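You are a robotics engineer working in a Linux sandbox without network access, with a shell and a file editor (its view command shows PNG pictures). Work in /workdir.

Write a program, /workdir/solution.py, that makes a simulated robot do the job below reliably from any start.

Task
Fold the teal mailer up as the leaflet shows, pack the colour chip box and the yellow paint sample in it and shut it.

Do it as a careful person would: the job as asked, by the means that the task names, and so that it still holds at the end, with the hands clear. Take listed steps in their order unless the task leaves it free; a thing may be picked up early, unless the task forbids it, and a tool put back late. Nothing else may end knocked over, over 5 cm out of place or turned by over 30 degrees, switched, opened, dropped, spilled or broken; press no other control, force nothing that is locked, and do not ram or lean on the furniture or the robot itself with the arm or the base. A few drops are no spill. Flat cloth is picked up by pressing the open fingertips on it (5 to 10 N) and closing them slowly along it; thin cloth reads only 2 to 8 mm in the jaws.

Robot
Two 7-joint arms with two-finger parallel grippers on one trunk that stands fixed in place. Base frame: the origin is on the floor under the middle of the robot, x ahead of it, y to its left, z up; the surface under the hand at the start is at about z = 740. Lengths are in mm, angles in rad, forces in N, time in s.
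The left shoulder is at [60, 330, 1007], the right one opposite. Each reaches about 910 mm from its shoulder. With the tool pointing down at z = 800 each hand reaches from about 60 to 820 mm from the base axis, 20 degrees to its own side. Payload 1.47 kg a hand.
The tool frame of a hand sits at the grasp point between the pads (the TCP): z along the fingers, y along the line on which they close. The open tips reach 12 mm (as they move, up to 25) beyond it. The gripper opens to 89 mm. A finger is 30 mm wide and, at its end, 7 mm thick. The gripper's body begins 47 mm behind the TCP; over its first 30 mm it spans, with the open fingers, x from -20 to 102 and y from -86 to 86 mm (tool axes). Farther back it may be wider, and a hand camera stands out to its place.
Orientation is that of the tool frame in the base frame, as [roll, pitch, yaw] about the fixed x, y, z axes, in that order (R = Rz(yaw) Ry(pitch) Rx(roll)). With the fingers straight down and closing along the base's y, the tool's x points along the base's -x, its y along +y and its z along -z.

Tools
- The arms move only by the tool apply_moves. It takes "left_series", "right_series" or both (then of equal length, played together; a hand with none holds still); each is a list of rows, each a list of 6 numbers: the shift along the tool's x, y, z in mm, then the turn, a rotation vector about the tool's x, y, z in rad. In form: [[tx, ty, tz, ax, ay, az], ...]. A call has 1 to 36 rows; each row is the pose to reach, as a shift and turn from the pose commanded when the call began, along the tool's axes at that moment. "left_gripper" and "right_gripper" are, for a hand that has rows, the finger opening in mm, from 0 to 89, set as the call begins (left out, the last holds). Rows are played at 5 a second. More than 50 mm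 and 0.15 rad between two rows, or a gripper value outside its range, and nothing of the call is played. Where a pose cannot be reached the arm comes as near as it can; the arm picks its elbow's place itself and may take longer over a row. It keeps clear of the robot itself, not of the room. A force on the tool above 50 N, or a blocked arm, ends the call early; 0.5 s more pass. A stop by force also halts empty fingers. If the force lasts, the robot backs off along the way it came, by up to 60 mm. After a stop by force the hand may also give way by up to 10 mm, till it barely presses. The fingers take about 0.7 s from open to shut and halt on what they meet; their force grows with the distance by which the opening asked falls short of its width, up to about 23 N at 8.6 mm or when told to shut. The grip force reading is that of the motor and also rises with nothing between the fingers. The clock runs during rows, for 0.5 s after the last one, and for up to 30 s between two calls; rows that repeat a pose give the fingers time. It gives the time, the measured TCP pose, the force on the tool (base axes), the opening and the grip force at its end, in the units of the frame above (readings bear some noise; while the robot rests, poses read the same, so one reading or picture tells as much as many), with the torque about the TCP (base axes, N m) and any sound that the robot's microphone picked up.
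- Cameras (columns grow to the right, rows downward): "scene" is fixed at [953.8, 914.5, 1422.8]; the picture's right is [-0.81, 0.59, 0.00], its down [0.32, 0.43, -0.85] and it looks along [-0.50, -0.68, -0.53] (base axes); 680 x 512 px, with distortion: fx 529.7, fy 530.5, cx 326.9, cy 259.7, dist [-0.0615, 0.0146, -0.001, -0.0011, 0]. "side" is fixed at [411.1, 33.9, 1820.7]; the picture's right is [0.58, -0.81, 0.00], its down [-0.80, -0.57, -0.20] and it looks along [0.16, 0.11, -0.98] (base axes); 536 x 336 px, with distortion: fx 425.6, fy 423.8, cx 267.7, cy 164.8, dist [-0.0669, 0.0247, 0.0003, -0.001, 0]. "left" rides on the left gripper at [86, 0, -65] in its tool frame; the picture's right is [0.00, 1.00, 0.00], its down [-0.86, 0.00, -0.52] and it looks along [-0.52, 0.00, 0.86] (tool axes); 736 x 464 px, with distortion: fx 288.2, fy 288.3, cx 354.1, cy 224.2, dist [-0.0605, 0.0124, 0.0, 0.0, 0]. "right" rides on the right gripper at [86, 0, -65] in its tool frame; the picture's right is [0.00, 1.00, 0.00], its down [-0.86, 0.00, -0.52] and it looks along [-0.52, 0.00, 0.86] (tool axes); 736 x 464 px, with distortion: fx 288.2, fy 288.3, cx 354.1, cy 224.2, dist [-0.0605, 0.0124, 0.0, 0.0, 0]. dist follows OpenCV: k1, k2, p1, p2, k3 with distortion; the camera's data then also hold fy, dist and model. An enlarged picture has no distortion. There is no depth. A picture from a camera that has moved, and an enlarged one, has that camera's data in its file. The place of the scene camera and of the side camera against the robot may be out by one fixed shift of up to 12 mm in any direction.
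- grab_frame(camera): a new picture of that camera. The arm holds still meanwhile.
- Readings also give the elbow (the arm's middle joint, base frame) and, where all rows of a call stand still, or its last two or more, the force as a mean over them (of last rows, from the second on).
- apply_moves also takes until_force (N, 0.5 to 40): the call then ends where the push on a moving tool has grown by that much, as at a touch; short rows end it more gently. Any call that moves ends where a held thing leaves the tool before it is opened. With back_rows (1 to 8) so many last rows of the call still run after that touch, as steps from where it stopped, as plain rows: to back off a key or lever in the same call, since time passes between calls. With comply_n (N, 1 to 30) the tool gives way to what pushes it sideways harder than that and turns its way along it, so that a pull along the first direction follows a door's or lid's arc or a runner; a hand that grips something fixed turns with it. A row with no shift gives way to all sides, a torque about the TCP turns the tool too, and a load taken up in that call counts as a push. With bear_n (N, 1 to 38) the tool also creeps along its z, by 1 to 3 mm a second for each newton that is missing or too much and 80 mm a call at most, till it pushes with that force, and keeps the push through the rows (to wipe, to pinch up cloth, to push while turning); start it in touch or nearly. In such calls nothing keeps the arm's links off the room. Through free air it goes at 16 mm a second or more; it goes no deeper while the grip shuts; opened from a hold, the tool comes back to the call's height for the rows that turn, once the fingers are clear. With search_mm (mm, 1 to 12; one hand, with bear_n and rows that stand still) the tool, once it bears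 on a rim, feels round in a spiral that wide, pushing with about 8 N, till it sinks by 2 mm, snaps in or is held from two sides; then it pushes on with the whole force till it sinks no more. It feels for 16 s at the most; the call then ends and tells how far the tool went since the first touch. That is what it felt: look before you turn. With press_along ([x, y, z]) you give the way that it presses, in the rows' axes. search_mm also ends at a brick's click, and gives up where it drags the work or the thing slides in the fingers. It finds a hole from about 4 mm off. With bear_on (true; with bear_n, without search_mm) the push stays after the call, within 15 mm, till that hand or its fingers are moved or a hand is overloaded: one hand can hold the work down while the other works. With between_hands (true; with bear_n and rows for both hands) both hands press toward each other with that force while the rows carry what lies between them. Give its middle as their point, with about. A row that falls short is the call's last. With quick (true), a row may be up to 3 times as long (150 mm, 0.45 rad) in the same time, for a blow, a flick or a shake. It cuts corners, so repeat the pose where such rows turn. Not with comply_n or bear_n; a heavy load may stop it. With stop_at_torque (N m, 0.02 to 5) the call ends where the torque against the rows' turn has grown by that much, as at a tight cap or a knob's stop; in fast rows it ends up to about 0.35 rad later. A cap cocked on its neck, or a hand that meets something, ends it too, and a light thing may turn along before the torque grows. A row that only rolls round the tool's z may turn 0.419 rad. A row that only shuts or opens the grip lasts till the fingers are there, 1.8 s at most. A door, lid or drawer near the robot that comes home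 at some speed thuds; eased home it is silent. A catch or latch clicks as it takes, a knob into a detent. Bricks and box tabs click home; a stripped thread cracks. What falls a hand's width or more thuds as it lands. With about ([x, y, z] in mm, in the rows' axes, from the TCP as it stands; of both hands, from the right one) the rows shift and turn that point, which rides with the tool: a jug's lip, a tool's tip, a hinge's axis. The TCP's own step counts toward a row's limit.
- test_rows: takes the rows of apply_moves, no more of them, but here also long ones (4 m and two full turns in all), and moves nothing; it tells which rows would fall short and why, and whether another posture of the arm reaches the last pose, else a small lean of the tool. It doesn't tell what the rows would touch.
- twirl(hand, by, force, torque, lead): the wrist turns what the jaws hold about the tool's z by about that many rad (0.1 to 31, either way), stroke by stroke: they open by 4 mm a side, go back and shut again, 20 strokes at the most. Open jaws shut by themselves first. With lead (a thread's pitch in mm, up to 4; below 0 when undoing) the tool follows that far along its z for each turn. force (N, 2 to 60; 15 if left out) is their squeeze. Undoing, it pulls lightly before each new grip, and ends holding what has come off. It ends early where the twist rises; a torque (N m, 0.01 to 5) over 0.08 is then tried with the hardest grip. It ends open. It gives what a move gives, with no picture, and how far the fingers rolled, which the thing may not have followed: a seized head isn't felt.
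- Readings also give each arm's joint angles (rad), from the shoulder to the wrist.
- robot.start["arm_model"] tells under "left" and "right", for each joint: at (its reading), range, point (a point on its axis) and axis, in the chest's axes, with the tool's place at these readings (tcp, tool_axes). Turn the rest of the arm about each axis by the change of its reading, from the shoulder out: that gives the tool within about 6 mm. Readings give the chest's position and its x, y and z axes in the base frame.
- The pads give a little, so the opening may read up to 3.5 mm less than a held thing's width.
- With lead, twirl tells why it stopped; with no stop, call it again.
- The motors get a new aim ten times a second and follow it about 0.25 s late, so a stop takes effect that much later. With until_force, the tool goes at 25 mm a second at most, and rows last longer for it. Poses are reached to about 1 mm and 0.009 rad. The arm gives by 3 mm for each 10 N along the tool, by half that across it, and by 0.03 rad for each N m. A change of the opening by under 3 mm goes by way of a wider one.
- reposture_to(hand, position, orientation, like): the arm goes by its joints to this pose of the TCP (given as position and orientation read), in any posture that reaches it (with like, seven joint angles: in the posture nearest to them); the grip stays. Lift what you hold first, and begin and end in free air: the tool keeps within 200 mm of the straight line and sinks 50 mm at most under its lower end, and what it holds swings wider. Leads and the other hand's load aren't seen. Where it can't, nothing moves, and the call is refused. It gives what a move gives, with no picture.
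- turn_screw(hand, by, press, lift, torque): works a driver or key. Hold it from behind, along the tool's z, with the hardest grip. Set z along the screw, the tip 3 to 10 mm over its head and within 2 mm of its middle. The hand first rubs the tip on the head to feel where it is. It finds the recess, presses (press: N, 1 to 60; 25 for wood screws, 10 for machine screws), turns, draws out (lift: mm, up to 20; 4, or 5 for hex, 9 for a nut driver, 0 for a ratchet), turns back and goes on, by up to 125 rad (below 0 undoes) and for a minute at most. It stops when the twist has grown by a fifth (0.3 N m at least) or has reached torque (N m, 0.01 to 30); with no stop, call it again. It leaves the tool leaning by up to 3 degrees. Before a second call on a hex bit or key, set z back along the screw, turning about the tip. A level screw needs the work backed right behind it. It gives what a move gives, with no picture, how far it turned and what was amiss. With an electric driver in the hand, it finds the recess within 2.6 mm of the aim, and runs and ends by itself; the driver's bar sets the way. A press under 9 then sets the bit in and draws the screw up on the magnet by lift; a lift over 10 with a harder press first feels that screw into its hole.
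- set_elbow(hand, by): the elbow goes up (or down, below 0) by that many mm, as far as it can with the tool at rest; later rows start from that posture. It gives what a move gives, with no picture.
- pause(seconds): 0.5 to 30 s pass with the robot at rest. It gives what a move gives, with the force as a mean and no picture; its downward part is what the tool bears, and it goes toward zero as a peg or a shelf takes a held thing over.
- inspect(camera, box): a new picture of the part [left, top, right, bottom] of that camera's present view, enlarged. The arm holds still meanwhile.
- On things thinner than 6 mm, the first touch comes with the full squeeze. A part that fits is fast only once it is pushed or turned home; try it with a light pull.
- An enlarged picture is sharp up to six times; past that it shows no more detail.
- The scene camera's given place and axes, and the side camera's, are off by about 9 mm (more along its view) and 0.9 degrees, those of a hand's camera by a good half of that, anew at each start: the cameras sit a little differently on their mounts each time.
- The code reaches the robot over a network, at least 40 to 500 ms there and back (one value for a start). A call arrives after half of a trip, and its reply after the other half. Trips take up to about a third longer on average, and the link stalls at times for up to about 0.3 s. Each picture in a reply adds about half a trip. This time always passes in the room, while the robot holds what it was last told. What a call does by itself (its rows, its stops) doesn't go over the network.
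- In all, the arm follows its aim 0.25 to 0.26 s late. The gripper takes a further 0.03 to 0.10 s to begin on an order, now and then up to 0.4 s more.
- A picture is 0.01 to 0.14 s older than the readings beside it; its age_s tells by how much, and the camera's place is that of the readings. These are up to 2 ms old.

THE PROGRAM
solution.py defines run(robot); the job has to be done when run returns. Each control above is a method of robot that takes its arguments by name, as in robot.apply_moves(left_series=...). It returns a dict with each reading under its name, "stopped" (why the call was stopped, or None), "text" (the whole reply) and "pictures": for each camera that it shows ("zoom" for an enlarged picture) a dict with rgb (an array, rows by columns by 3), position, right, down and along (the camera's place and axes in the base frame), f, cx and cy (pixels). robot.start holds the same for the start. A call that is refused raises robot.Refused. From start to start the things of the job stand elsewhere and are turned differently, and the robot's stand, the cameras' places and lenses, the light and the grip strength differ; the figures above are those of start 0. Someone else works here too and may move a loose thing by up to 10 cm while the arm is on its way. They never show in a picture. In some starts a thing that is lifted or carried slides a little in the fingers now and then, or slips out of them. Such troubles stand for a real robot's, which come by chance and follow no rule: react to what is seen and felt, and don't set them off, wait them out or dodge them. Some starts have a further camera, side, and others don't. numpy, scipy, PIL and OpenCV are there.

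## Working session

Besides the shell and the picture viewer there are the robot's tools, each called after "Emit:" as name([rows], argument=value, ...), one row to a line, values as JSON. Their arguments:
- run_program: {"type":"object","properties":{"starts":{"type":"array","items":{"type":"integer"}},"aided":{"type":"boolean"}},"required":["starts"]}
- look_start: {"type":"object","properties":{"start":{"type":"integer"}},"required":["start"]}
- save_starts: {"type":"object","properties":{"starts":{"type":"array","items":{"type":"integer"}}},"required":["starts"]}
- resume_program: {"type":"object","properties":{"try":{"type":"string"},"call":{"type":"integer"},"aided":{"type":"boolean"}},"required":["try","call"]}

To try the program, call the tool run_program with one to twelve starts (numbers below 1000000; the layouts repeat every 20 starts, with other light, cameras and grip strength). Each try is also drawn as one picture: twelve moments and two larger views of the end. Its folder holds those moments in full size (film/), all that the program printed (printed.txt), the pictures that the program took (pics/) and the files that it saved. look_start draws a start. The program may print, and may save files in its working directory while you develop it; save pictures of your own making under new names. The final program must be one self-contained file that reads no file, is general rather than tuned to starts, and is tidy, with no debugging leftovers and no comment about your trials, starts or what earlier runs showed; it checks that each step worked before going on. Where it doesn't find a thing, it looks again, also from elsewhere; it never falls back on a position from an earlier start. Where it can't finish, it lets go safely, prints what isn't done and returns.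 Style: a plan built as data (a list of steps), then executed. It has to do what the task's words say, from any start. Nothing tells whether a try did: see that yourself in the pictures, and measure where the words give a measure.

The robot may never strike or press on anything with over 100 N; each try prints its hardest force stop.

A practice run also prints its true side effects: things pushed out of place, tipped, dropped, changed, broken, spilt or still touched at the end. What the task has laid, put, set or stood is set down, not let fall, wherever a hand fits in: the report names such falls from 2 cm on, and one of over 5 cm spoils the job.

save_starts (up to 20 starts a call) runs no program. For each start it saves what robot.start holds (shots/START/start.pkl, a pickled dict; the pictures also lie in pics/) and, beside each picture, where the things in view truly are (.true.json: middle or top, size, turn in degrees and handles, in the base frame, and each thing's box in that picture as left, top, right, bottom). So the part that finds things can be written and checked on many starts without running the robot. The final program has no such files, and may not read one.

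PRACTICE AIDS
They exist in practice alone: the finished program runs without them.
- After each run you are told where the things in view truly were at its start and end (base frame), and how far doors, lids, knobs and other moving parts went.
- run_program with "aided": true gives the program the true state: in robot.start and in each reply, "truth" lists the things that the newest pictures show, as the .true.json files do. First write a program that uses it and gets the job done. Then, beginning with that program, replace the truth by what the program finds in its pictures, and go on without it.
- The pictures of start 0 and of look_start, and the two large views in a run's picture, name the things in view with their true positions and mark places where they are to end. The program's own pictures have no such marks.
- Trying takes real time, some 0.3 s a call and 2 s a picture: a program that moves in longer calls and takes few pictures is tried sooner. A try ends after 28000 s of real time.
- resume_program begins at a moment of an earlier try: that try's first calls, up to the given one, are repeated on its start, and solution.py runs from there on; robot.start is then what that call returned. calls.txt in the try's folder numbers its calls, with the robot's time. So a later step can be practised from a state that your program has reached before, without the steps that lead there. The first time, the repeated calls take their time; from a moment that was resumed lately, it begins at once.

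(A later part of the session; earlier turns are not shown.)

```bash
cd /workdir && cat dev/f/60_steps.py
```

```text
# ---------------------------------------------------------- finding the things and making room

def look_around(job):
    """Finds the flat blank, calibrates the hand cameras on it and finds the goods."""
    eyes = job.eyes
    views = list(eyes.start_views)
    for side in sorted(SIDES, key=lambda hand: abs(job.arms.at[hand][1, 3] - 40)):
        job.arms.reposture(side, OVERHEAD[side])
    job.arms.move({}, dict.fromkeys(SIDES, 0), dwell=2)
    views += [eyes.look(side) for side in SIDES]
    job.mailer = eyes.find_blank(views)
    job.stand_by(*SIDES)
    views += [eyes.look(side) for side in SIDES]
    job.mailer = eyes.calibrate(views, job.mailer)
    job.spot_goods(views)
    for good in GOODS:
        search_for(job, good)


def search_for(job, good):
    """Looks from other places for a good that has been lost sight of."""
    for x, y in ((480, 330), (480, -300), (620, 250), (620, -220), (500, 40)):
        if job.goods[good] is not None:
            return
        side = LEFT if y > 0 else RIGHT
        job.arms.fly_to(side, pose(axes((0.3, 0, -1), (1, 0, 0)), (x, y, 1010)), 0, height=1000)
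        job.spot_goods([job.eyes.look(side), *job.eyes.fixed_views()])
        job.stand_by(side, height=1000)
    require(job.goods[good] is not None, f"the {good.name} is nowhere to be seen")


def scooping(mailer, side, x, y, z, width=45):
    """The open hand astride the front wall, with the inner edge of its outer pad at (x, y, z)."""
    c, s = cos_sin(6)
    return mailer @ tool_pose((x, y, z), (0, s, -c), (-side, 0, 0), width, (0, -side * width / 2))


def scoop_choice(mailer):
    """How far a hand must stretch to lift the front wall, which hand it is and where it lifts."""
    front = -mailer[:2, 1]
    sides = SIDES if front[0] > 0.8 else [LEFT if front[1] > 0 else RIGHT]
    return min((stretch(side, scooping(mailer, side, x, -114, 0)), side, x) for side in sides for x in (-28, 28))


def push_needed(mailer):
    """How far the blank has to be pushed by its front edge until that edge is within reach."""
    for distance in range(0, 200, 20):
        if scoop_choice(shifted(mailer, distance * mailer[:3, 1]))[0] <= REACH - 15 * (distance > 0):
            return distance
    raise Trouble("the front wall is out of reach")


def route_to_workplace(mailer):
    """Poses through which the blank slides, turning where its circle is clear of the leaflet."""
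    yaws = np.linspace(yaw_of(mailer), yaw_of(mailer) + wrapped(90 - yaw_of(mailer)), 30)
    turning = [shifted(lying(*TURNING_PLACE, yaw), -turned((0, 0, 1), yaw)[:3, :3] @ MIDDLE) for yaw in yaws]
    return [mailer] + turning + [WORKPLACE]


def at_workplace(job):
    return np.less(gap(job.mailer, WORKPLACE), (25, 0.2)).all()


def in_the_way(job, point):
    """Whether a good that lies here would be met by the sliding blank or by the working hands."""
    x, y, _ = transform(inverse(WORKPLACE), point)
    if (abs(x) < 300 and abs(y) < 170) or (abs(x) < 375 and abs(y + 8) < 65):
        return True
    if at_workplace(job) and job.angles["front wall"] > 45:
        return False
    pushed = shifted(job.mailer, push_needed(job.mailer) * job.mailer[:3, 1])
    route = in_rows({0: [job.mailer] + route_to_workplace(pushed)}, 25, 0.2)[0]
    fingers = transform(job.mailer, (0, -130, 0))
    return (np.linalg.norm((point - fingers)[:2]) < 115
            or min(distance_from_blank(transform(inverse(p), point)) for p in route) < 52)


def goods_in_the_way(job):
    return [good for good, place in job.goods.items() if place is None or in_the_way(job, place[:3, 3])]


def nearer_hand(place):
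    return LEFT if place[1, 3] > WORKPLACE[1, 3] else RIGHT


def gripping(side, good, place, pitch):
    """The pose that takes a good across its width, the hand leaning toward its camera by pitch."""
    outward = place[:3, 3] - SHOULDER[side]
    camera = place[:3, 0] * np.sign(place[:3, 0] @ outward)
    c, s = cos_sin(pitch)
    along = c * vec(*DOWN) - s * camera
    # For a far good the hand leans back toward the shoulder instead.
    excess = max(0, np.linalg.norm(outward[:2]) - REACH + 10)
    along[:2] += unit(outward[:2]) * min(excess / WRIST, 0.4)
    return tool_pose(raised(place, good.grip_z)[:3, 3], along, camera, good.width)


def pick_up(job, good, pitch):
    """Takes a good, looking at it anew on the way down; returns the hand that holds it."""
    arms, side = job.arms, nearer_hand(job.goods[good])
    for height in (100, 45, 45, 45):
        believed = job.goods[good]
        arms.fly_to(side, raised(gripping(side, good, believed, pitch), height), good.width + 28, 790 + height)
        job.goods[good] = job.eyes.find_good(good, [job.eyes.look(side)], believed)
        require(job.goods[good] is not None, f"the {good.name} is not where it was")
        if height < 100 and np.linalg.norm((job.goods[good] - believed)[:2, 3]) < 12:
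            break
    grasp = gripping(side, good, job.goods[good], pitch)
    job.goods[good] = None
    arms.go(side, raised(grasp, good.height + 4))
    require(not arms.touch(side, grasp, 6), f"a finger came down on the {good.name}")
    arms.take(side, good.name, good.width)
    return side


def set_down(job, side, good, goal, spare):
    """Lowers a good until it stands, opens the fingers by the spare width and draws them out."""
    arms = job.arms
    arms.go(side, raised(goal, 8), step=15, until_force=12)
    require(arms.touch(side, raised(goal, -6), 2), f"there is nothing under the {good.name}")
    require(arms.at[side][2, 3] < goal[2, 3] + 9, f"the {good.name} does not go all the way down")
    arms.let_go(side, good.width + spare)
    arms.go(side, raised(goal, 40))


def park(job, good, taken):
    """Moves a good to the nearest place beside the work that is not taken."""
    side = nearer_hand(job.goods[good])
    others = [p[:3, 3] for other, p in job.goods.items() if other is not good and p is not None]
    start = job.goods[good][:3, 3]
    spots = [vec(x, 40 + side * y, TABLE_Z) for x in range(520, 671, 25) for y in range(320, 411, 15)]
    spots.sort(key=lambda spot: np.linalg.norm(spot - start) + abs(spot[0] - 560) / 2)
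    margins = vec(15, 0, 0), vec(-15, 0, 0), vec(0, -side * 15, 0)
    spot = next((spot for spot in spots if all(np.linalg.norm(spot - other) > 110 for other in others)
                 and not any(taken(spot + margin) for margin in margins)), None)
    require(spot is not None, f"there is no room for the {good.name}")
    side = pick_up(job, good, 0)
    place = lying(spot[0], spot[1], 0)
    goal = gripping(side, good, place, 0)
    passes_close = any(np.linalg.norm(other - p) < 100 for other in others
                       for p in np.linspace(job.arms.tip(side), spot, 10))
    lift = 30 if passes_close else 14
    job.arms.fly_to(side, raised(goal, lift), height=goal[2, 3] + lift)
    set_down(job, side, good, goal, 25)
    job.goods[good] = place
    job.stand_by(side, height=860)


def make_room(job):
    for good in GOODS:
        search_for(job, good)
    for good in goods_in_the_way(job):
        park(job, good, partial(in_the_way, job))


def push_nearer(job):
    """Pushes the blank toward the robot with both fingertips on its front edge."""
    arms, width = job.arms, 80
    c, s = cos_sin(24)

    def pushing(y, z):
        return job.tool((0, y, z), (0, -s, -c), (0, -1, 0), width, (-PAD, 0))

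    side = min(SIDES, key=lambda hand: stretch(hand, pushing(-118, 0)))
    distance = push_needed(job.mailer)
    arms.fly_to(side, pushing(-118, 12), width, height=880)
    require(arms.touch(side, pushing(-118, -4)), "there is no table beside the front edge")
    z = job.local(arms.tip(side, (-PAD, 0)))[2] - 1.2
    arms.go(side, pushing(-118, z), pushing(distance - 109, z), step=8)
    job.mailer = shifted(job.mailer, distance * job.mailer[:3, 1])
    arms.go(side, pushing(-116, z), pushing(-116, 60))
    job.stand_by(side, height=880)


# ---------------------------------------------------------------------- the front and back wall

def scoop_front_wall(job, side, x):
    """Presses the rubber pad on the card's edge and takes the edge along, which leaves the wall ajar."""
    arms, at = job.arms, partial(scooping, job.mailer, side, x)
    arms.go(side, at(-115, 7))
    require(arms.touch(side, at(-115, -5)), "there is no table beside the front edge")
    table = job.local(arms.tip(side, (0, -side * 22.5)))[2]
    require(table < 4, "the finger came down on something beside the front edge")
    # An arm that pushes toward its own shoulder gives way upward, so it aims that much lower.
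    lower = 1.3 + 2.4 * max(0, -job.mailer[:2, 1] @ unit(to_wrist(side, at(-115, 0))))

    def on_arc(angle, squeeze):
        c, s = cos_sin(angle)
        radius = FRONT_WALL - squeeze * (1 - 0.4 * s)
        return at(-WALL_Y - radius * c, table + radius * s - lower * c)

    # The pad has to push three times as hard as the crease resists, and the arm gives unevenly.
    squeeze = 6
    arms.go(side, on_arc(0, 0))
    stages = (0, 0, 0, 5, 5, 14, 26, 42, 60)
    for first, last in zip(stages, stages[1:]):
        arms.go(side, *(on_arc(angle, squeeze) for angle in np.linspace(first, last, 2 + (last - first) // 3)), dwell=2)
        c, s = cos_sin(last)
        push = job.mailer[:3, :3] @ (0, -c, s) @ arms.force(side)
        require(push > 2.5 or last == 0, "the pad slipped off the front edge")
        squeeze += np.clip(0.6 * (12 - push), -4, 4)
    arms.go(side, *(on_arc(angle, 4) for angle in (54, 46, 38, 32)), on_arc(28, 0), on_arc(28, -10), at(-114, 22))


def raise_front_wall(job, side, x):
    """One hand holds the floor down; the other gets a pad under the front wall and pinches it."""
    arms, at = job.arms, partial(scooping, job.mailer, side, x)
    lean = job.mailer[:2, :2].T @ (0, -side)
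    lean = unit((lean[0], max(lean[1], 0.55)))
    holding = job.tool((x, 34, BOARD), (*-lean, -1), (*-lean, 1), offset=(-PAD, 0))
    ajar = job.angles["front wall"]
    y = -WALL_Y - FRONT_WALL * cos_sin(ajar)[0] - 6
    arms.fly({-side: raised(holding, 110), side: at(y, 100)}, {-side: 0, side: 45}, height=865)
    arms.fly({-side: raised(holding, 12), side: at(y, 70)})
    arms.hold_down(-side, holding, 30)
    job.confirm(side)
    if ajar < 18:
        scoop_front_wall(job, side, x)
    arms.go(side, at(y, 10))

    def under(angle, lower, width=45):
        c, s = cos_sin(angle)
        return at(-WALL_Y - 56 * c, 56 * s - lower, width)

    arms.go(side, *(under(angle, 14) for angle in np.linspace(np.clip(ajar - 15, 25, 57), 57, 5)))
    arms.go(side, *(under(angle, lower, 20) for angle, lower in
                    ((57, 14), (57, 14), (66, 16), (75, 19), (84, 22), (90, 25))), grip=20)
    arms.take(side, "front wall", BOARD, pinching_front_wall(job, side, x, 90))
    arms.go(-side, backed(raised(arms.aim[-side], 15), 110))
    job.stand_by(-side, height=880)


def pinching_front_wall(job, side, x, angle):
    c, s = cos_sin(angle)
    return job.tool((x, -WALL_Y - 31 * c, BOARD / 2 + 31 * s), (0, c, -s), (-side, 0, 0))


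def carry_mailer(job, side, route):
    """Slides the mailer over the table by the wall that the hand pinches."""
    grasp = inverse(job.mailer) @ job.arms.aim[side]
    for first in range(0, len(route), 8):
        job.arms.go(side, *(p @ grasp for p in route[first:first + 8]), step=20, turn=0.11)
        job.mailer = route[first:first + 8][-1]
        job.arms.raise_elbow(side)


def fold_front_wall(job):
    """Raises the front wall, slides the blank to the workplace by it and creases it to stand."""
    arms = job.arms
    _, side, x = scoop_choice(job.mailer)
    raise_front_wall(job, side, x)
    carry_mailer(job, side, [WORKPLACE] if at_workplace(job) else route_to_workplace(job.mailer))
    job.angles["front wall"] = 90
    job.confirm(-side)
    pinching = partial(pinching_front_wall, job, side, x)
    for angles in np.linspace(94, 142, 12).reshape(3, 4):
        arms.go(side, *map(pinching, angles))
        arms.raise_elbow(side)
    for depth in (6, 12, 16, 19):
        arms.go(side, raised(pinching(142), -depth), step=3, dwell=2)
        if arms.force(side)[2] > 21:
            break
    arms.go(side, *map(pinching, np.linspace(142, 88, 9)), dwell=1)
    job.angles["front wall"] = 83
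    arms.let_go(side, 30)
    arms.go(side, raised(arms.aim[side], 60))
    job.stand_by(side, height=900)


def fold_back_wall(job):
    """Lifts the lid by its overhanging end, lays it over and presses the back wall's crease."""
    arms, side = job.arms, LEFT

    def behind(angle, along, lean, clearance=1.5, width=60):
        """The outer finger on the outside of the wall and lid, which stand at the angle."""
        c, s = cos_sin(angle)
        c_lean, s_lean = cos_sin(lean)
        tip = (side * 25, WALL_Y + along * c + clearance * s, BOARD / 2 + along * s - clearance * c)
        return job.tool(tip, (0, -s_lean, -c_lean), (-side, 0, 0), width, (0, side * width / 2))

    holding = job.tool((-side * 172, 0, BOARD), (side * 0.25, 0, -1), (-side, 0, 0), 60, (PAD, 0))
    arms.fly_to(-side, raised(holding, 12), 60, height=880)
    arms.hold_down(-side, holding, 28)
    job.confirm(side)
    first = np.clip(job.angles["back wall"] - 20, 0, 60)
    arms.fly_to(side, behind(first, 232, 30, -58), 60, height=900 + 2.5 * first)
    arms.go(side, behind(first, 232, 30, 21), behind(first, 196, 30, 21), step=15)
    arms.go(side, *(behind(angle, 196 - min(angle, 60) / 6, np.interp(angle, (0, 90, 135), (30, 22, 45)))
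                    for angle in np.linspace(first, 135, 24)))
    arms.go(side, behind(135, 165, 52), behind(135, 135, 55, 6), step=15)
    arms.go(side, behind(135, 125, 50, 8, 0), grip=0, dwell=2)
    root = behind(138, 50, 40, 7, 0)
    arms.go(side, behind(136, 70, 45, 8, 0), root, step=15)
    for depth in (12, 20, 26, 30, 33, 36):
        arms.go(side, shifted(root, job.mailer[:3, :3] @ (0, -0.3 * depth, -depth)), step=3, dwell=2)
        if arms.force(side)[2] > 29:
            break
    job.angles["back wall"] = 87
    arms.go(side, root, behind(125, 70, 50, 9, 0), behind(110, 90, 55, 9, 0), behind(90, 110, 55, 12, 0),
            behind(70, 130, 45, 30, 0), step=20)
    arms.go(side, behind(70, 150, 15, 45, 0), job.sidelong(side, 230, 130, 200, 10))
    arms.go(-side, raised(arms.aim[-side], 10), raised(arms.aim[-side], 80))
    job.stand_by(*SIDES, height=880)


# ------------------------------------------------------------------------ the ears and side walls

def pinching_corner(job, side, angle):
    """The hand takes the front wall near its own end, leaning out of the other hand's way."""
    c, s = cos_sin(angle)
    c_lean, s_lean = cos_sin(25)
    up_the_wall = vec(0, -c, s)
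    tip = vec(side * 38, -WALL_Y, BOARD / 2) + 30 * up_the_wall
    return job.tool(tip, -(c_lean * up_the_wall + vec(side * s_lean, 0, 0)), (side, 0, 0))


def hold_front_wall(job, side):
    arms = job.arms
    pinching = pinching_corner(job, side, np.clip(job.angles["front wall"], 80, 90))
    arms.fly_to(side, backed(pinching, 60), 40, height=880)
    require(not arms.go(side, pinching, until_force=6), "a finger came down on the front wall")
    arms.take(side, "front wall", BOARD)
    arms.go(side, pinching_corner(job, side, 90))
    job.angles["front wall"] = 90
    if np.greater(gap(job.mailer, WORKPLACE), (12, 0.07)).any():
        carry_mailer(job, side, [WORKPLACE])
    job.confirm(-side)


def release_front_wall(job, side):
    job.arms.let_go(side, 30)
    job.arms.go(side, backed(pinching_corner(job, side, 90), 70))


def sweep_flap(job, side, end, hinge, z, lean, over):
    """With shut fingers, folds an upright flap round its hinge to the over angle and lets it go.

    The flap is at the back (end +1) or at the front (end -1), and points outward along X.
    """
    def at(dx, dy, dz=0):
        return job.sidelong(side, hinge[0] + BOARD + dx, end * (hinge[1] + dy + PAD), z + dz, lean)

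    def folded_to(angle):
        c, s = cos_sin(angle)
        return at(36 * c, -36 * s - 31.5)

    round_the_hinge = ((36, 2), (35, -10), (29, -25), (17, -38), (8, -52), (1, -60), (-8, -63))
    job.arms.go(side, at(75, 24, 25), at(36, 24), step=30)
    job.arms.go(side, *(at(*p) for p in round_the_hinge), *map(folded_to, np.linspace(120, over, 6)),
                step=12, dwell=1)
    job.arms.go(side, *map(folded_to, np.linspace(over, 105, 5)), at(45, -63), at(75, -63, 25), step=20)


def slide_to_workplace(job):
    hold_front_wall(job, LEFT)
    release_front_wall(job, LEFT)
    job.stand_by(LEFT, height=880)


def fold_ears(job, side):
    hold_front_wall(job, -side)
    if job.angles["back wall"] < 83:
        square_back_wall(job, side)
    sweep_flap(job, side, 1, (79.7, 54), 20, 55, 165)
    sweep_flap(job, side, -1, (79.7, 51.5), 20, 55, 165)
    job.arms.go(side, *(job.sidelong(side, x, 0, z, 55) for x, z in ((120, 22), (68, 22), (120, 22), (165, 60))),
                step=15)
    job.angles.update({named("front ear", side): 86, named("back ear", side): 86, "front wall": 84, "back wall": 75})
    release_front_wall(job, -side)
    job.stand_by(*SIDES, height=880)


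def square_back_wall(job, side):
    """Pushes the back wall upright by the lid's wing; it stays there best if let go slowly."""
    def at(x, y):
        return job.sidelong(side, x, y, 95, 55)

    job.arms.go(side, at(165, 0), at(165, 105), at(102, 105), step=35)
    job.arms.go(side, at(102, 50), step=12)
    job.arms.go(side, at(102, 82), step=4)
    job.arms.go(side, at(102, 92), at(165, 92), at(165, 0), step=35)
    job.angles["back wall"] = 85


def forming(job, side, x, z, lean, width=54, finger=1):
    """The open hand, with the edge of its inner (+1) or outer (-1) pad at (x, z)."""
    return job.sidelong(side, x, -8, z, lean, width, (0, finger * side * width / 2))


def folding_over(job, side, angle):
    """The outer finger backs the outer wall while the inner one folds the rest over its top."""
    c, s = cos_sin(angle)
    share = angle / 90
    radius = 45 - 7 * share
    return forming(job, side, 86 - 10 * share - radius * s, 60 + 1.5 * share + radius * c, 45 - 20 * share)


def astride(job, side, x, z):
    """A finger on each face of the side wall, slanted so far that the palm can reach its top."""
    c, s = cos_sin(35)
    return job.tool((side * x, 28, z), (0, s, -c), (0, -1, 0))


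def raise_flat_side_wall(job, side):
    """The holding hand tips the mailer, so that the other gets a finger under the flap."""
    arms, at = job.arms, partial(forming, job, side)
    holding = arms.aim[-side]

    def tilted(angle):
        return job.moved(holding, turned((0, -side, 0), angle, vec(-side * (SIDE_X + 1.5), 0, 0)))

    arms.go(side, at(235, 110, 55), at(235, 75, 55), grip=54)
    arms.go(-side, *map(tilted, np.linspace(2, 20, 6)))
    arms.go(side, at(215, 58, 55), at(172, 58, 55), step=20)
    arms.go(-side, *map(tilted, np.linspace(18, 0, 8)))
    arms.go(side, *(at(*(SIDE_X, BOARD / 2) + 102 * vec(*cos_sin(angle)), np.interp(angle, (55, 90), (55, 45)))
                    for angle in range(37, 87, 7)))
    job.angles[named("outer wall", side)] = 84
    job.confirm(side)
    arms.go(side, *(folding_over(job, side, angle) for angle in range(10, 61, 10)))


def raise_creased_side_wall(job, side):
    """A side wall that has sprung open again stands half upright and is taken from outside."""
    way = [forming(job, side, *(SIDE_X, BOARD / 2) + 52 * vec(*cos_sin(angle)), np.interp(angle, (50, 82), (55, 32)),
                   finger=-1) for angle in np.linspace(job.angles[named("outer wall", side)] - 14, 82, 8)]
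    job.arms.go(side, backed(way[0], 70), way[0], grip=54, step=25)
    job.arms.go(side, *way)


def close_side_wall(job, side):
    """Closes the fingers round the wall, so that its inner part comes to stand over the slot."""
    arms, at = job.arms, partial(forming, job, side)
    arms.go(side, *(folding_over(job, side, angle) for angle in (70, 80, 90)))
    for angle, lean in ((105, 20), (120, 15), (132, 10), (143, 6)):
        c, s = cos_sin(angle)
        x, z = 76 - 38 * s + 1.5 * c, 60 + 38 * c + 1.5 * s
        width = (89 - x) / cos_sin(lean)[0]
        arms.go(side, at(x, z, lean, width), grip=width, dwell=1)
    arms.go(side, at(54, 20, 3, 34), grip=34, step=5)
    arms.go(side, astride(job, side, 72, 28))
    for x, width in ((75, 24), (78, 16), (79.5, 7)):
        arms.go(side, astride(job, side, x, 28), grip=width, dwell=2)
    arms.feel(side, "rolled wall", 3 * BOARD)


def seat_side_wall(job, side):
    """Slides the fingers down the wall until the palm presses its tab into the slot."""
    arms, clicks = job.arms, job.arms.clicks
    for z in (18, 14, 11, 8, 6, 4):
        arms.go(side, astride(job, side, 79.5, z), step=2, dwell=2)
        if arms.force(side)[2] > (16 if arms.clicks > clicks else 27):
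            break
    arms.go(side, astride(job, side, 79.5, 17), grip=16, dwell=1)
    arms.go(side, astride(job, side, 79.5, 40), backed(astride(job, side, 79.5, 40), 70), grip=30)
    arms.go(side, job.sidelong(side, 150, -20, 130, 20))


def roll_side_wall(job, side):
    """Raises a side wall and rolls it over the ears until its tab clicks into the slot."""
    hold_front_wall(job, -side)
    # The ear of a leaning back wall stands too high for the side wall to close over it.
    if not job.is_rolled(-side):
        square_back_wall(job, side)
    if job.angles[named("outer wall", side)] < 30:
        raise_flat_side_wall(job, side)
    else:
        raise_creased_side_wall(job, side)
    close_side_wall(job, side)
    seat_side_wall(job, side)
    job.angles.update({named(part, side): 90 for part in (*EARS, *SIDE_WALL)})
    job.angles.update({"front wall": 89, "back wall": 86})
    release_front_wall(job, -side)
    job.stand_by(*SIDES, height=880)


# -------------------------------------------------------------------------------------- packing

PACKING_PITCH = 10      # keeps the hand off the upright lid


def reaching_in(job, width, x, z, y=4):
    c, s = cos_sin(PACKING_PITCH)
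    return job.tool((x, y, z), (0, s, -c), (0, -1, 0), width)


def pack(job, good):
    arms = job.arms
    search_for(job, good)
    if job.is_packed(good):
        return
    side = nearer_hand(job.goods[good])
    if stretch(side, gripping(side, good, job.goods[good], PACKING_PITCH)) > REACH - 15:
        park(job, good, lambda spot: False)
    side = pick_up(job, good, PACKING_PITCH)
    inside = partial(reaching_in, job, good.width)
    low, high = good.grip_z + BOARD, good.grip_z + 72
    beside = inside(side * 190, good.grip_z + 14, y=-10)
    arms.fly_to(side, beside, height=beside[2, 3])
    arms.go(side, inside(side * 170, high, y=-10), inside(good.set_x, high, y=-10), inside(good.set_x, high))
    arms.feel(side, good.name, good.width)
    job.confirm(-side)
    set_down(job, side, good, inside(good.set_x, low), 7)
    arms.go(side, inside(0, 85, y=-5), inside(side * 150, 130, y=-15))
    job.stand_by(side)


def push_sample_aside(job):
    """Pushes the sample to the left end of the box, which leaves room for the fingers beside it."""
    arms, inside = job.arms, partial(reaching_in, job, 0)
    start = max(job.local(job.goods[SAMPLE][:3, 3])[0] - SAMPLE.width / 2 - 22, -48)
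    arms.go(LEFT, inside(150, 130, -15), inside(start, 85, -5), inside(start, 30))
    require(not arms.touch(LEFT, inside(start, 9), 4), f"the fingers came down on the {SAMPLE.name}")
    arms.go(LEFT, inside(16, 9), inside(10, 9), step=10)
    arms.go(LEFT, inside(0, 85, -5), inside(150, 130, -15))
    job.goods[SAMPLE] = job.mailer @ lying(43, 4, 90)
    job.stand_by(LEFT)


# -------------------------------------------------------------------------------------- the lid

LID_HINGE = vec(54.5, 60)       # its Y and Z once the side walls hold the back wall


def pinching_tuck(job, side, lid, tuck, down=0):
    """The hand takes the tuck flap from above; lid and tuck are the angles of their creases."""
    c_lean, s_lean = cos_sin(22)
    up_the_wall, up_the_lid, up_the_flap = (vec(0, *cos_sin(86 + a)) for a in (0, lid, lid + tuck))
    crease = vec(side * 15, WALL_Y, BOARD / 2) + HEIGHT * up_the_wall + (LID - down) * up_the_lid
    along = -(c_lean * up_the_flap + vec(side * s_lean, 0, 0))
    return job.tool(crease + 14 * up_the_flap, along, (side, 0, 0))


def hold_tuck(job, side):
    arms = job.arms
    pinching = pinching_tuck(job, side, job.angles["back wall"] + job.angles["lid"] - 86, job.angles["tuck flap"])
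    arms.fly_to(side, backed(pinching, 70), 60, height=1000)
    arms.go(side, pinching, step=20)
    arms.take(side, "tuck flap", BOARD)
    arms.go(side, pinching_tuck(job, side, 4, 0, down=2))
    job.angles.update({"back wall": 87, "lid": 3, "tuck flap": 0})


def fold_wing(job, side):
    hold_tuck(job, -side)
    job.confirm(side)
    sweep_flap(job, side, 1, (71.7, 55.6), 112, 62, 167)
    job.angles[named("wing", side)] = 93
    job.arms.let_go(-side, 40)
    job.arms.go(-side, backed(pinching_tuck(job, -side, 4, 0), 70))
    job.stand_by(side)
    job.stand_by(-side, height=1000)


def hold_rim(job, side):
    """Presses the shut fingers on the front wall's rim."""
    arms = job.arms
    arms.go(side, job.sidelong(side, 160, -54, 110, 55), *(job.sidelong(side, 56, -54, z, 55) for z in (80, 72)))
    require(arms.touch(side, job.sidelong(side, 56, -54, 55, 55), 3), "the front wall is not under the hand")
    arms.go(side, raised(arms.aim[side], -4), step=2, dwell=1)
    job.confirm(-side)


def release_rim(job, side):
    job.arms.go(side, raised(job.arms.aim[side], 10), job.sidelong(side, 150, -54, 100, 55))


def fold_tuck(job):
    """Creases the tuck flap only a little past square, since its spring is to hold the lid shut."""
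    arms, side = job.arms, LEFT
    hold_rim(job, -side)
    hold_tuck(job, side)
    arms.go(side, *(pinching_tuck(job, side, 4 - 42 * u, 105 * u) for u in np.linspace(0, 1, 12)), dwell=1)
    arms.go(side, *(pinching_tuck(job, side, 38 * (u * u - 1), 105 - 53 * u) for u in np.linspace(0, 1, 7)),
            dwell=1)
    job.angles.update({"lid": -11, "tuck flap": 55})
    arms.let_go(side, 22)
    arms.go(side, backed(pinching_tuck(job, side, 0, 52), 50))
    release_rim(job, -side)
    job.stand_by(-side)
    job.stand_by(side, height=1000)


def lid_opening(job):
    return 180 - job.angles["back wall"] - job.angles["lid"]


def on_lid(opening, along):
    """Y and Z of a point on the outside of the lid, which stands open by an angle."""
    c, s = cos_sin(opening)
    return LID_HINGE + along * vec(-c, s) + BOARD / 2 * vec(s, c)


def on_tuck(opening, tuck, along):
    c, s = cos_sin(opening)
    c_flap, s_flap = cos_sin(opening - tuck)
    return LID_HINGE + LID * vec(-c, s) + along * vec(-c_flap, s_flap) + BOARD / 2 * vec(s_flap, c_flap)


def shut_lid(job):
    """One finger pushes the lid down while the other bends the tuck flap in behind the front wall."""
    arms, side, width = job.arms, LEFT, 48

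    def pushing(point, lean, opened=width):
        c, s = cos_sin(lean)
        return job.tool((0, *point), (0, -s, -c), (side, 0, 0), opened, (0, -side * opened / 2))

    def bending(opening, tuck):
        front = on_tuck(opening, tuck, 34)
        back = min((on_lid(opening, along) for along in np.arange(20, 98, 0.25)),
                   key=lambda point: abs(np.linalg.norm(point - front) - width))
        return pushing(back, np.degrees(np.arctan2(front[1] - back[1], back[0] - front[0])))

    def backing(x, y, z):
        return job.tool((-side * x, y, z), (side * 0.56, -0.56, -0.61), (-side, -1, 0), offset=(PAD, -side * 5))

    first = np.clip(lid_opening(job) + 14, 58, 125)
    hold_rim(job, -side)
    arms.fly_to(side, raised(pushing(on_lid(first, 88), 30, 72), 75), 72, height=1000)
    arms.go(side, *(pushing(on_lid(opening, 88), 30, 72) for opening in np.linspace(first, 58, 11)))
    arms.go(side, pushing(on_lid(56, 82), 28), grip=width, dwell=1)
    arms.go(side, bending(54, 56), bending(48, 62), step=6)
    # From here on the mailer is pushed backward, so the other hand stands behind it.
    release_rim(job, -side)
    arms.go(-side, job.sidelong(-side, 170, 60, 100, 55))
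    arms.fly_to(-side, backing(130, 100, 70))
    arms.go(-side, backing(30, 85, 50), backing(0, 70, 42), backing(0, 54, 42), step=20)
    for opening, tuck in ((42, 75), (38, 92), (36, 110), (30, 108), (24, 104)):
        arms.go(side, bending(opening, tuck), step=4, dwell=1)
    for opening, lean in ((18, -16), (12, -9), (6, -2), (0, 6), (-7, 12)):
        arms.go(side, pushing(on_lid(opening, 53), lean), step=4, turn=0.05, dwell=1)
    job.angles.update({"back wall": 90, "lid": 87, "tuck flap": 88})
    arms.move({side: [raised(arms.aim[side], 60)], -side: [backing(50, 104, 82)]}, step=15)
    arms.go(-side, job.sidelong(-side, 160, 90, 110, 50))
    job.stand_by(*SIDES, height=880)
```

```bash
cd /workdir && cat dev/f/10_base.py dev/f/20_arms.py
```

```text
"""Folds the teal mailer, packs the two colour samples in it and shuts it.

The job is the list PLAN at the end of this file. Each step has an action and a check. An action
begins and ends with both hands standing by, from where their cameras measure the mailer's place
and the angles of its creases; the check reads these, and the action is repeated if it fails.

Lengths are in mm, forces in N, angles in degrees. Poses are 4 x 4 matrices in the base frame.
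The mailer's frame lies on the table under the middle of its floor: Y points to the lid, X along
the front wall. A "side" is +1 for the left hand and the mailer's +X end, -1 for the others.
"""
import re
from collections import defaultdict, namedtuple
from contextlib import suppress
from functools import partial

import cv2
import numpy as np
from scipy.ndimage import map_coordinates
from scipy.spatial import ConvexHull
from scipy.spatial.transform import Rotation

LEFT, RIGHT = 1, -1
SIDES = (LEFT, RIGHT)
HAND = {LEFT: "left", RIGHT: "right"}
SHOULDER = {side: np.array([60.0, side * 330.0, 1007.0]) for side in SIDES}
DOWN = (0, 0, -1)
TABLE_Z = 740.0


class Trouble(Exception):
    """An action cannot go on as planned."""


def require(condition, message):
    if not condition:
        raise Trouble(message)


# ------------------------------------------------------------------------------------ geometry

def vec(*values):
    return np.array(values, float)


def unit(v):
    return np.asarray(v, float) / np.linalg.norm(v)


def cos_sin(angle):
    return np.cos(np.radians(angle)), np.sin(np.radians(angle))


def heading(v):
    return np.degrees(np.arctan2(v[1], v[0]))


def wrapped(angle, period=360):
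    return (angle + period / 2) % period - period / 2


def pose(rotation, position):
    matrix = np.eye(4)
    matrix[:3, :3], matrix[:3, 3] = rotation, position
    return matrix


def inverse(p):
    return pose(p[:3, :3].T, -p[:3, :3].T @ p[:3, 3])


def transform(p, points):
    return np.asarray(points, float) @ p[:3, :3].T + p[:3, 3]


def turned(axis, angle, about=(0, 0, 0)):
    """The motion that turns by an angle round an axis through a point."""
    rotation = Rotation.from_rotvec(np.asarray(axis, float) * np.radians(angle)).as_matrix()
    return pose(rotation, about - rotation @ about)


def shifted(p, by):
    return pose(p[:3, :3], p[:3, 3] + by)


def raised(p, by):
    return shifted(p, (0, 0, by))


def backed(p, by):
    """A tool pose drawn back along its fingers."""
    return shifted(p, -by * p[:3, 2])


def lying(x, y, yaw, z=TABLE_Z):
    return shifted(turned((0, 0, 1), yaw), (x, y, z))


def yaw_of(p):
    return heading(p[:3, 0])


def axes(z, x):
    """The rotation with this z axis whose x axis is nearest to the given one."""
    z = unit(z)
    x = unit(np.asarray(x, float) - z * np.dot(x, z))
    return np.c_[x, np.cross(z, x), z]


def turn_between(a, b):
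    return Rotation.from_matrix(a[:3, :3].T @ b[:3, :3]).as_rotvec()


def gap(a, b):
    """Distance and angle (in rad) between two poses."""
    return np.linalg.norm(a[:3, 3] - b[:3, 3]), np.linalg.norm(turn_between(a, b))


def blend(a, b, share):
    rotation = a[:3, :3] @ Rotation.from_rotvec(turn_between(a, b) * share).as_matrix()
    return pose(rotation, a[:3, 3] + (b[:3, 3] - a[:3, 3]) * share)


# ---------------------------------------------------------------------------------------- arms

PAD = 15.0          # half the width of a finger pad
WRIST = 270.0       # distance of the wrist behind the TCP
REACH = 700.0       # how far from its shoulder, seen from above, a wrist works well
MAX_ROWS = 36


def finger_length(width):
    """How far the finger ends lie beyond the TCP at this opening."""
    return np.sqrt(55.0 ** 2 - (max(width, 0) / 2 - 9) ** 2) - 30


def tool_pose(tip, along, camera, width=0, offset=(0, 0)):
    """The pose that puts the finger ends (or a point beside them, in tool x and y) at a place."""
    rotation = axes(along, camera)
    return pose(rotation, tip - rotation @ vec(*offset, finger_length(width)))


def to_wrist(side, tool):
    return (transform(tool, (0, 0, -WRIST)) - SHOULDER[side])[:2]


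def stretch(side, tool):
    return np.linalg.norm(to_wrist(side, tool))


def lifted(side, tool, height):
    """A tool pose raised to a height, and drawn toward the shoulder if the arm needs that."""
    if tool[2, 3] >= height:
        return tool
    tool = raised(tool, height - tool[2, 3])
    above_shoulder = transform(tool, (0, 0, -WRIST))[2] - SHOULDER[side][2]
    excess = max(0, stretch(side, tool) - np.sqrt(REACH ** 2 - above_shoulder ** 2))
    return shifted(tool, (*-excess * unit(to_wrist(side, tool)), 0))


def tilt_and_spin(side, tool, roll=0):
    """Splits an orientation into a tilt from straight down and the heading of the camera.

    The heading is counted from the arm's own direction and the last joint's roll, so that a
    change from one heading to another never takes that joint past its end.
    """
    along = tool[:3, 2]
    axis = np.cross(DOWN, along)
    size = np.linalg.norm(axis)
    tilt = axis * np.arctan2(size, -along[2]) / max(size, 1e-9)
    expected = heading(to_wrist(side, tool)) - np.degrees(roll)
    camera = heading(Rotation.from_rotvec(-tilt).apply(tool[:3, 0]))
    return tilt, expected + wrapped(camera - expected)


def flight(side, start, roll, goal, height):
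    """Waypoints that rise to a height, swing the hand round and come down on the goal."""
    a, b = lifted(side, start, height), lifted(side, goal, height)
    (tilt_a, spin_a), (tilt_b, spin_b) = tilt_and_spin(side, a, roll / 2), tilt_and_spin(side, b)
    turn = np.radians(abs(spin_b - spin_a)) + np.linalg.norm(tilt_b - tilt_a)
    count = int(max(turn / 0.135, gap(a, b)[0] / 44)) + 1
    way = [a]
    for share in np.arange(1, count + 1) / count:
        upright = axes(DOWN, (*cos_sin(spin_a + (spin_b - spin_a) * share), 0))
        tilt = Rotation.from_rotvec(tilt_a + (tilt_b - tilt_a) * share).as_matrix()
        way.append(pose(tilt @ upright, a[:3, 3] + (b[:3, 3] - a[:3, 3]) * share))
    return way + [goal]


def in_rows(ways, step, turn):
    """Cuts the hands' waypoints into equally many rows, none longer than a step or a turn."""
    legs = max(2, *(len(way) for way in ways.values()))
    ways = {side: way + way[-1:] * (legs - len(way)) for side, way in ways.items()}
    rows = {side: [] for side in ways}
    for leg in range(1, legs):
        gaps = np.array([gap(way[leg - 1], way[leg]) for way in ways.values()])
        count = max(1, int(np.ceil((gaps / (step, turn)).max() - 1e-6)))
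        for side, way in ways.items():
            rows[side] += [blend(way[leg - 1], way[leg], (k + 1) / count) for k in range(count)]
    return rows


class Arms:
    """Moves the hands through poses given in the base frame and keeps the latest readings."""

    def __init__(self, robot):
        self.robot = robot
        self.reading = None
        self.at = {}                # measured tool poses
        self.holding = set()        # the hands that have something between their fingers
        self.clicks = 0
        self.note(robot.start)
        self.aim = dict(self.at)    # commanded tool poses

    def note(self, reply):
        self.clicks += bool(re.search(r"heard.*click", reply.get("text", "")))
        if "left_position" in reply:
            self.reading = reply
            for side, hand in HAND.items():
                rotation = Rotation.from_euler("xyz", reply[hand + "_orientation"]).as_matrix()
                self.at[side] = pose(rotation, reply[hand + "_position"])
        return reply

    def call(self, control, **arguments):
        try:
            return self.note(getattr(self.robot, control)(**arguments))
        except self.robot.Refused as refusal:
            raise Trouble(f"{control} was refused: {refusal}") from refusal

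    def width(self, side):
        return self.reading[HAND[side] + "_gripper_width"]

    def joints(self, side):
        return self.reading[HAND[side] + "_joint angles"]

    def roll(self, side):
        """The last joint's angle; the left arm is a mirror image of the right one."""
        return -side * self.joints(side)[6]

    def force(self, side):
        return np.array(self.reading.get(HAND[side] + "_mean force", self.reading[HAND[side] + "_force"]))

    def tip(self, side, offset=(0, 0)):
        return transform(self.at[side], (*offset, finger_length(self.width(side))))

    def move(self, ways, grips=None, step=45, turn=0.14, dwell=0, **options):
        """Takes the hands through their waypoints together; tells whether a touch ended it."""
        grips = grips or {}
        ways = {side: [self.aim[side]] + list(ways.get(side, [])) for side in {*ways, *grips}}
        rows = {side: way + way[-1:] * dwell for side, way in in_rows(ways, step, turn).items()}
        openings = {HAND[side] + "_gripper": float(width) for side, width in grips.items()}
        while any(rows.values()):
            series = {HAND[side] + "_series": [self.row(side, p) for p in way[:MAX_ROWS]]
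                      for side, way in rows.items()}
            reply = self.call("apply_moves", **series, **openings, **options)
            stopped = reply["stopped"] or ("out of reach" if "out of reach" in reply["text"] else None)
            if not stopped:
                self.aim.update({side: way[:MAX_ROWS][-1] for side, way in rows.items()})
                rows, openings = {side: way[MAX_ROWS:] for side, way in rows.items()}, {}
                continue
            self.aim.update({side: self.at[side] for side in rows})
            if "left the tool" not in stopped:
                require("until_force" in options and reply["stopped"], stopped)
                return True
            require(self.holding.isdisjoint(rows), "it slipped out of the fingers")
            # The fingers only came off the card that they pressed on: play the remaining rows.
            played = int(re.search(r"\d+|$", stopped).group() or 1)
            rows = in_rows({side: [self.aim[side]] + (way[played:] or way[-1:])
                            for side, way in rows.items()}, step, turn)
        return False

    def row(self, side, goal):
        change = inverse(self.aim[side]) @ goal
        return [*change[:3, 3].tolist(), *turn_between(np.eye(4), change).tolist()]

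    def go(self, side, *way, grip=None, **options):
        return self.move({side: way}, None if grip is None else {side: grip}, **options)

    def take(self, side, what, width, *way):
        """Shuts the fingers on something of a known width."""
        self.go(side, *way, grip=0, dwell=4)
        self.holding.add(side)
        self.feel(side, what, width)

    def feel(self, side, what, width):
        require(abs(self.width(side) - width) < 1.7 + width / 12, f"the {what} is not square between the fingers")

    def let_go(self, side, width):
        self.holding.discard(side)
        self.go(side, grip=min(width, 89), dwell=2)

    def fly(self, goals, grips=None, height=0):
        """Goes through free air to the goals, with the elbows up and so away from the walls."""
        ways = {side: flight(side, self.aim[side], self.roll(side), goal, height)
                for side, goal in goals.items()}
        while any(ways.values()):
            self.move({side: way[:9] for side, way in ways.items() if way}, grips, step=49, turn=0.149)
            for side in [side for side in ways if ways[side]]:
                self.raise_elbow(side)
            ways, grips = {side: way[9:] for side, way in ways.items()}, None
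        astray = [side for side in goals if np.greater(gap(self.at[side], goals[side]), (2, 0.012)).any()]
        if astray:
            self.aim.update({side: self.at[side] for side in astray})
            self.move({side: [goals[side]] for side in astray})

    def fly_to(self, side, goal, grip=None, height=0):
        self.fly({side: goal}, None if grip is None else {side: grip}, height)

    def reposture(self, side, goal):
        """Goes by the joints to a goal high in the air, into the posture with the elbow on top."""
        outward = np.radians(heading(to_wrist(side, goal)))
        roll = outward - np.radians(tilt_and_spin(side, goal)[1])
        reply = self.call("reposture_to", hand=HAND[side], position=goal[:3, 3].tolist(),
                          orientation=Rotation.from_matrix(goal[:3, :3]).as_euler("xyz").tolist(),
                          like=[float(-side * outward), 0.2, 0.0, 2.0, 0.0, 1.0, float(-side * roll)])
        self.aim[side] = self.at[side]
        require(not reply["stopped"], reply["stopped"])

    def raise_elbow(self, side):
        outward = unit(to_wrist(side, self.at[side]))
        elbow = self.reading[HAND[side] + "_elbow"] - SHOULDER[side]
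        if abs(outward[0] * elbow[1] - outward[1] * elbow[0]) > 70:
            self.call("set_elbow", hand=HAND[side], by=150)

    def touch(self, side, goal, force=2.0):
        """Creeps toward the goal; tells whether the hand met something on the way."""
        return self.go(side, goal, step=2, until_force=force)

    def hold_down(self, side, goal, force):
        """Touches what lies at the goal and keeps pressing on it until the hand is moved."""
        require(self.touch(side, raised(goal, -6)), "there is nothing under the holding hand")
        # A pressing arm drifts away from its shoulder, so it presses a little toward it.
        along = vec(*-0.45 * unit((goal[:3, 3] - SHOULDER[side])[:2]), -1)
        press = self.aim[side][:3, :3].T @ unit(along)
        self.go(side, dwell=5, bear_n=force, bear_on=True, press_along=press.tolist())
        self.aim[side] = self.at[side]
```

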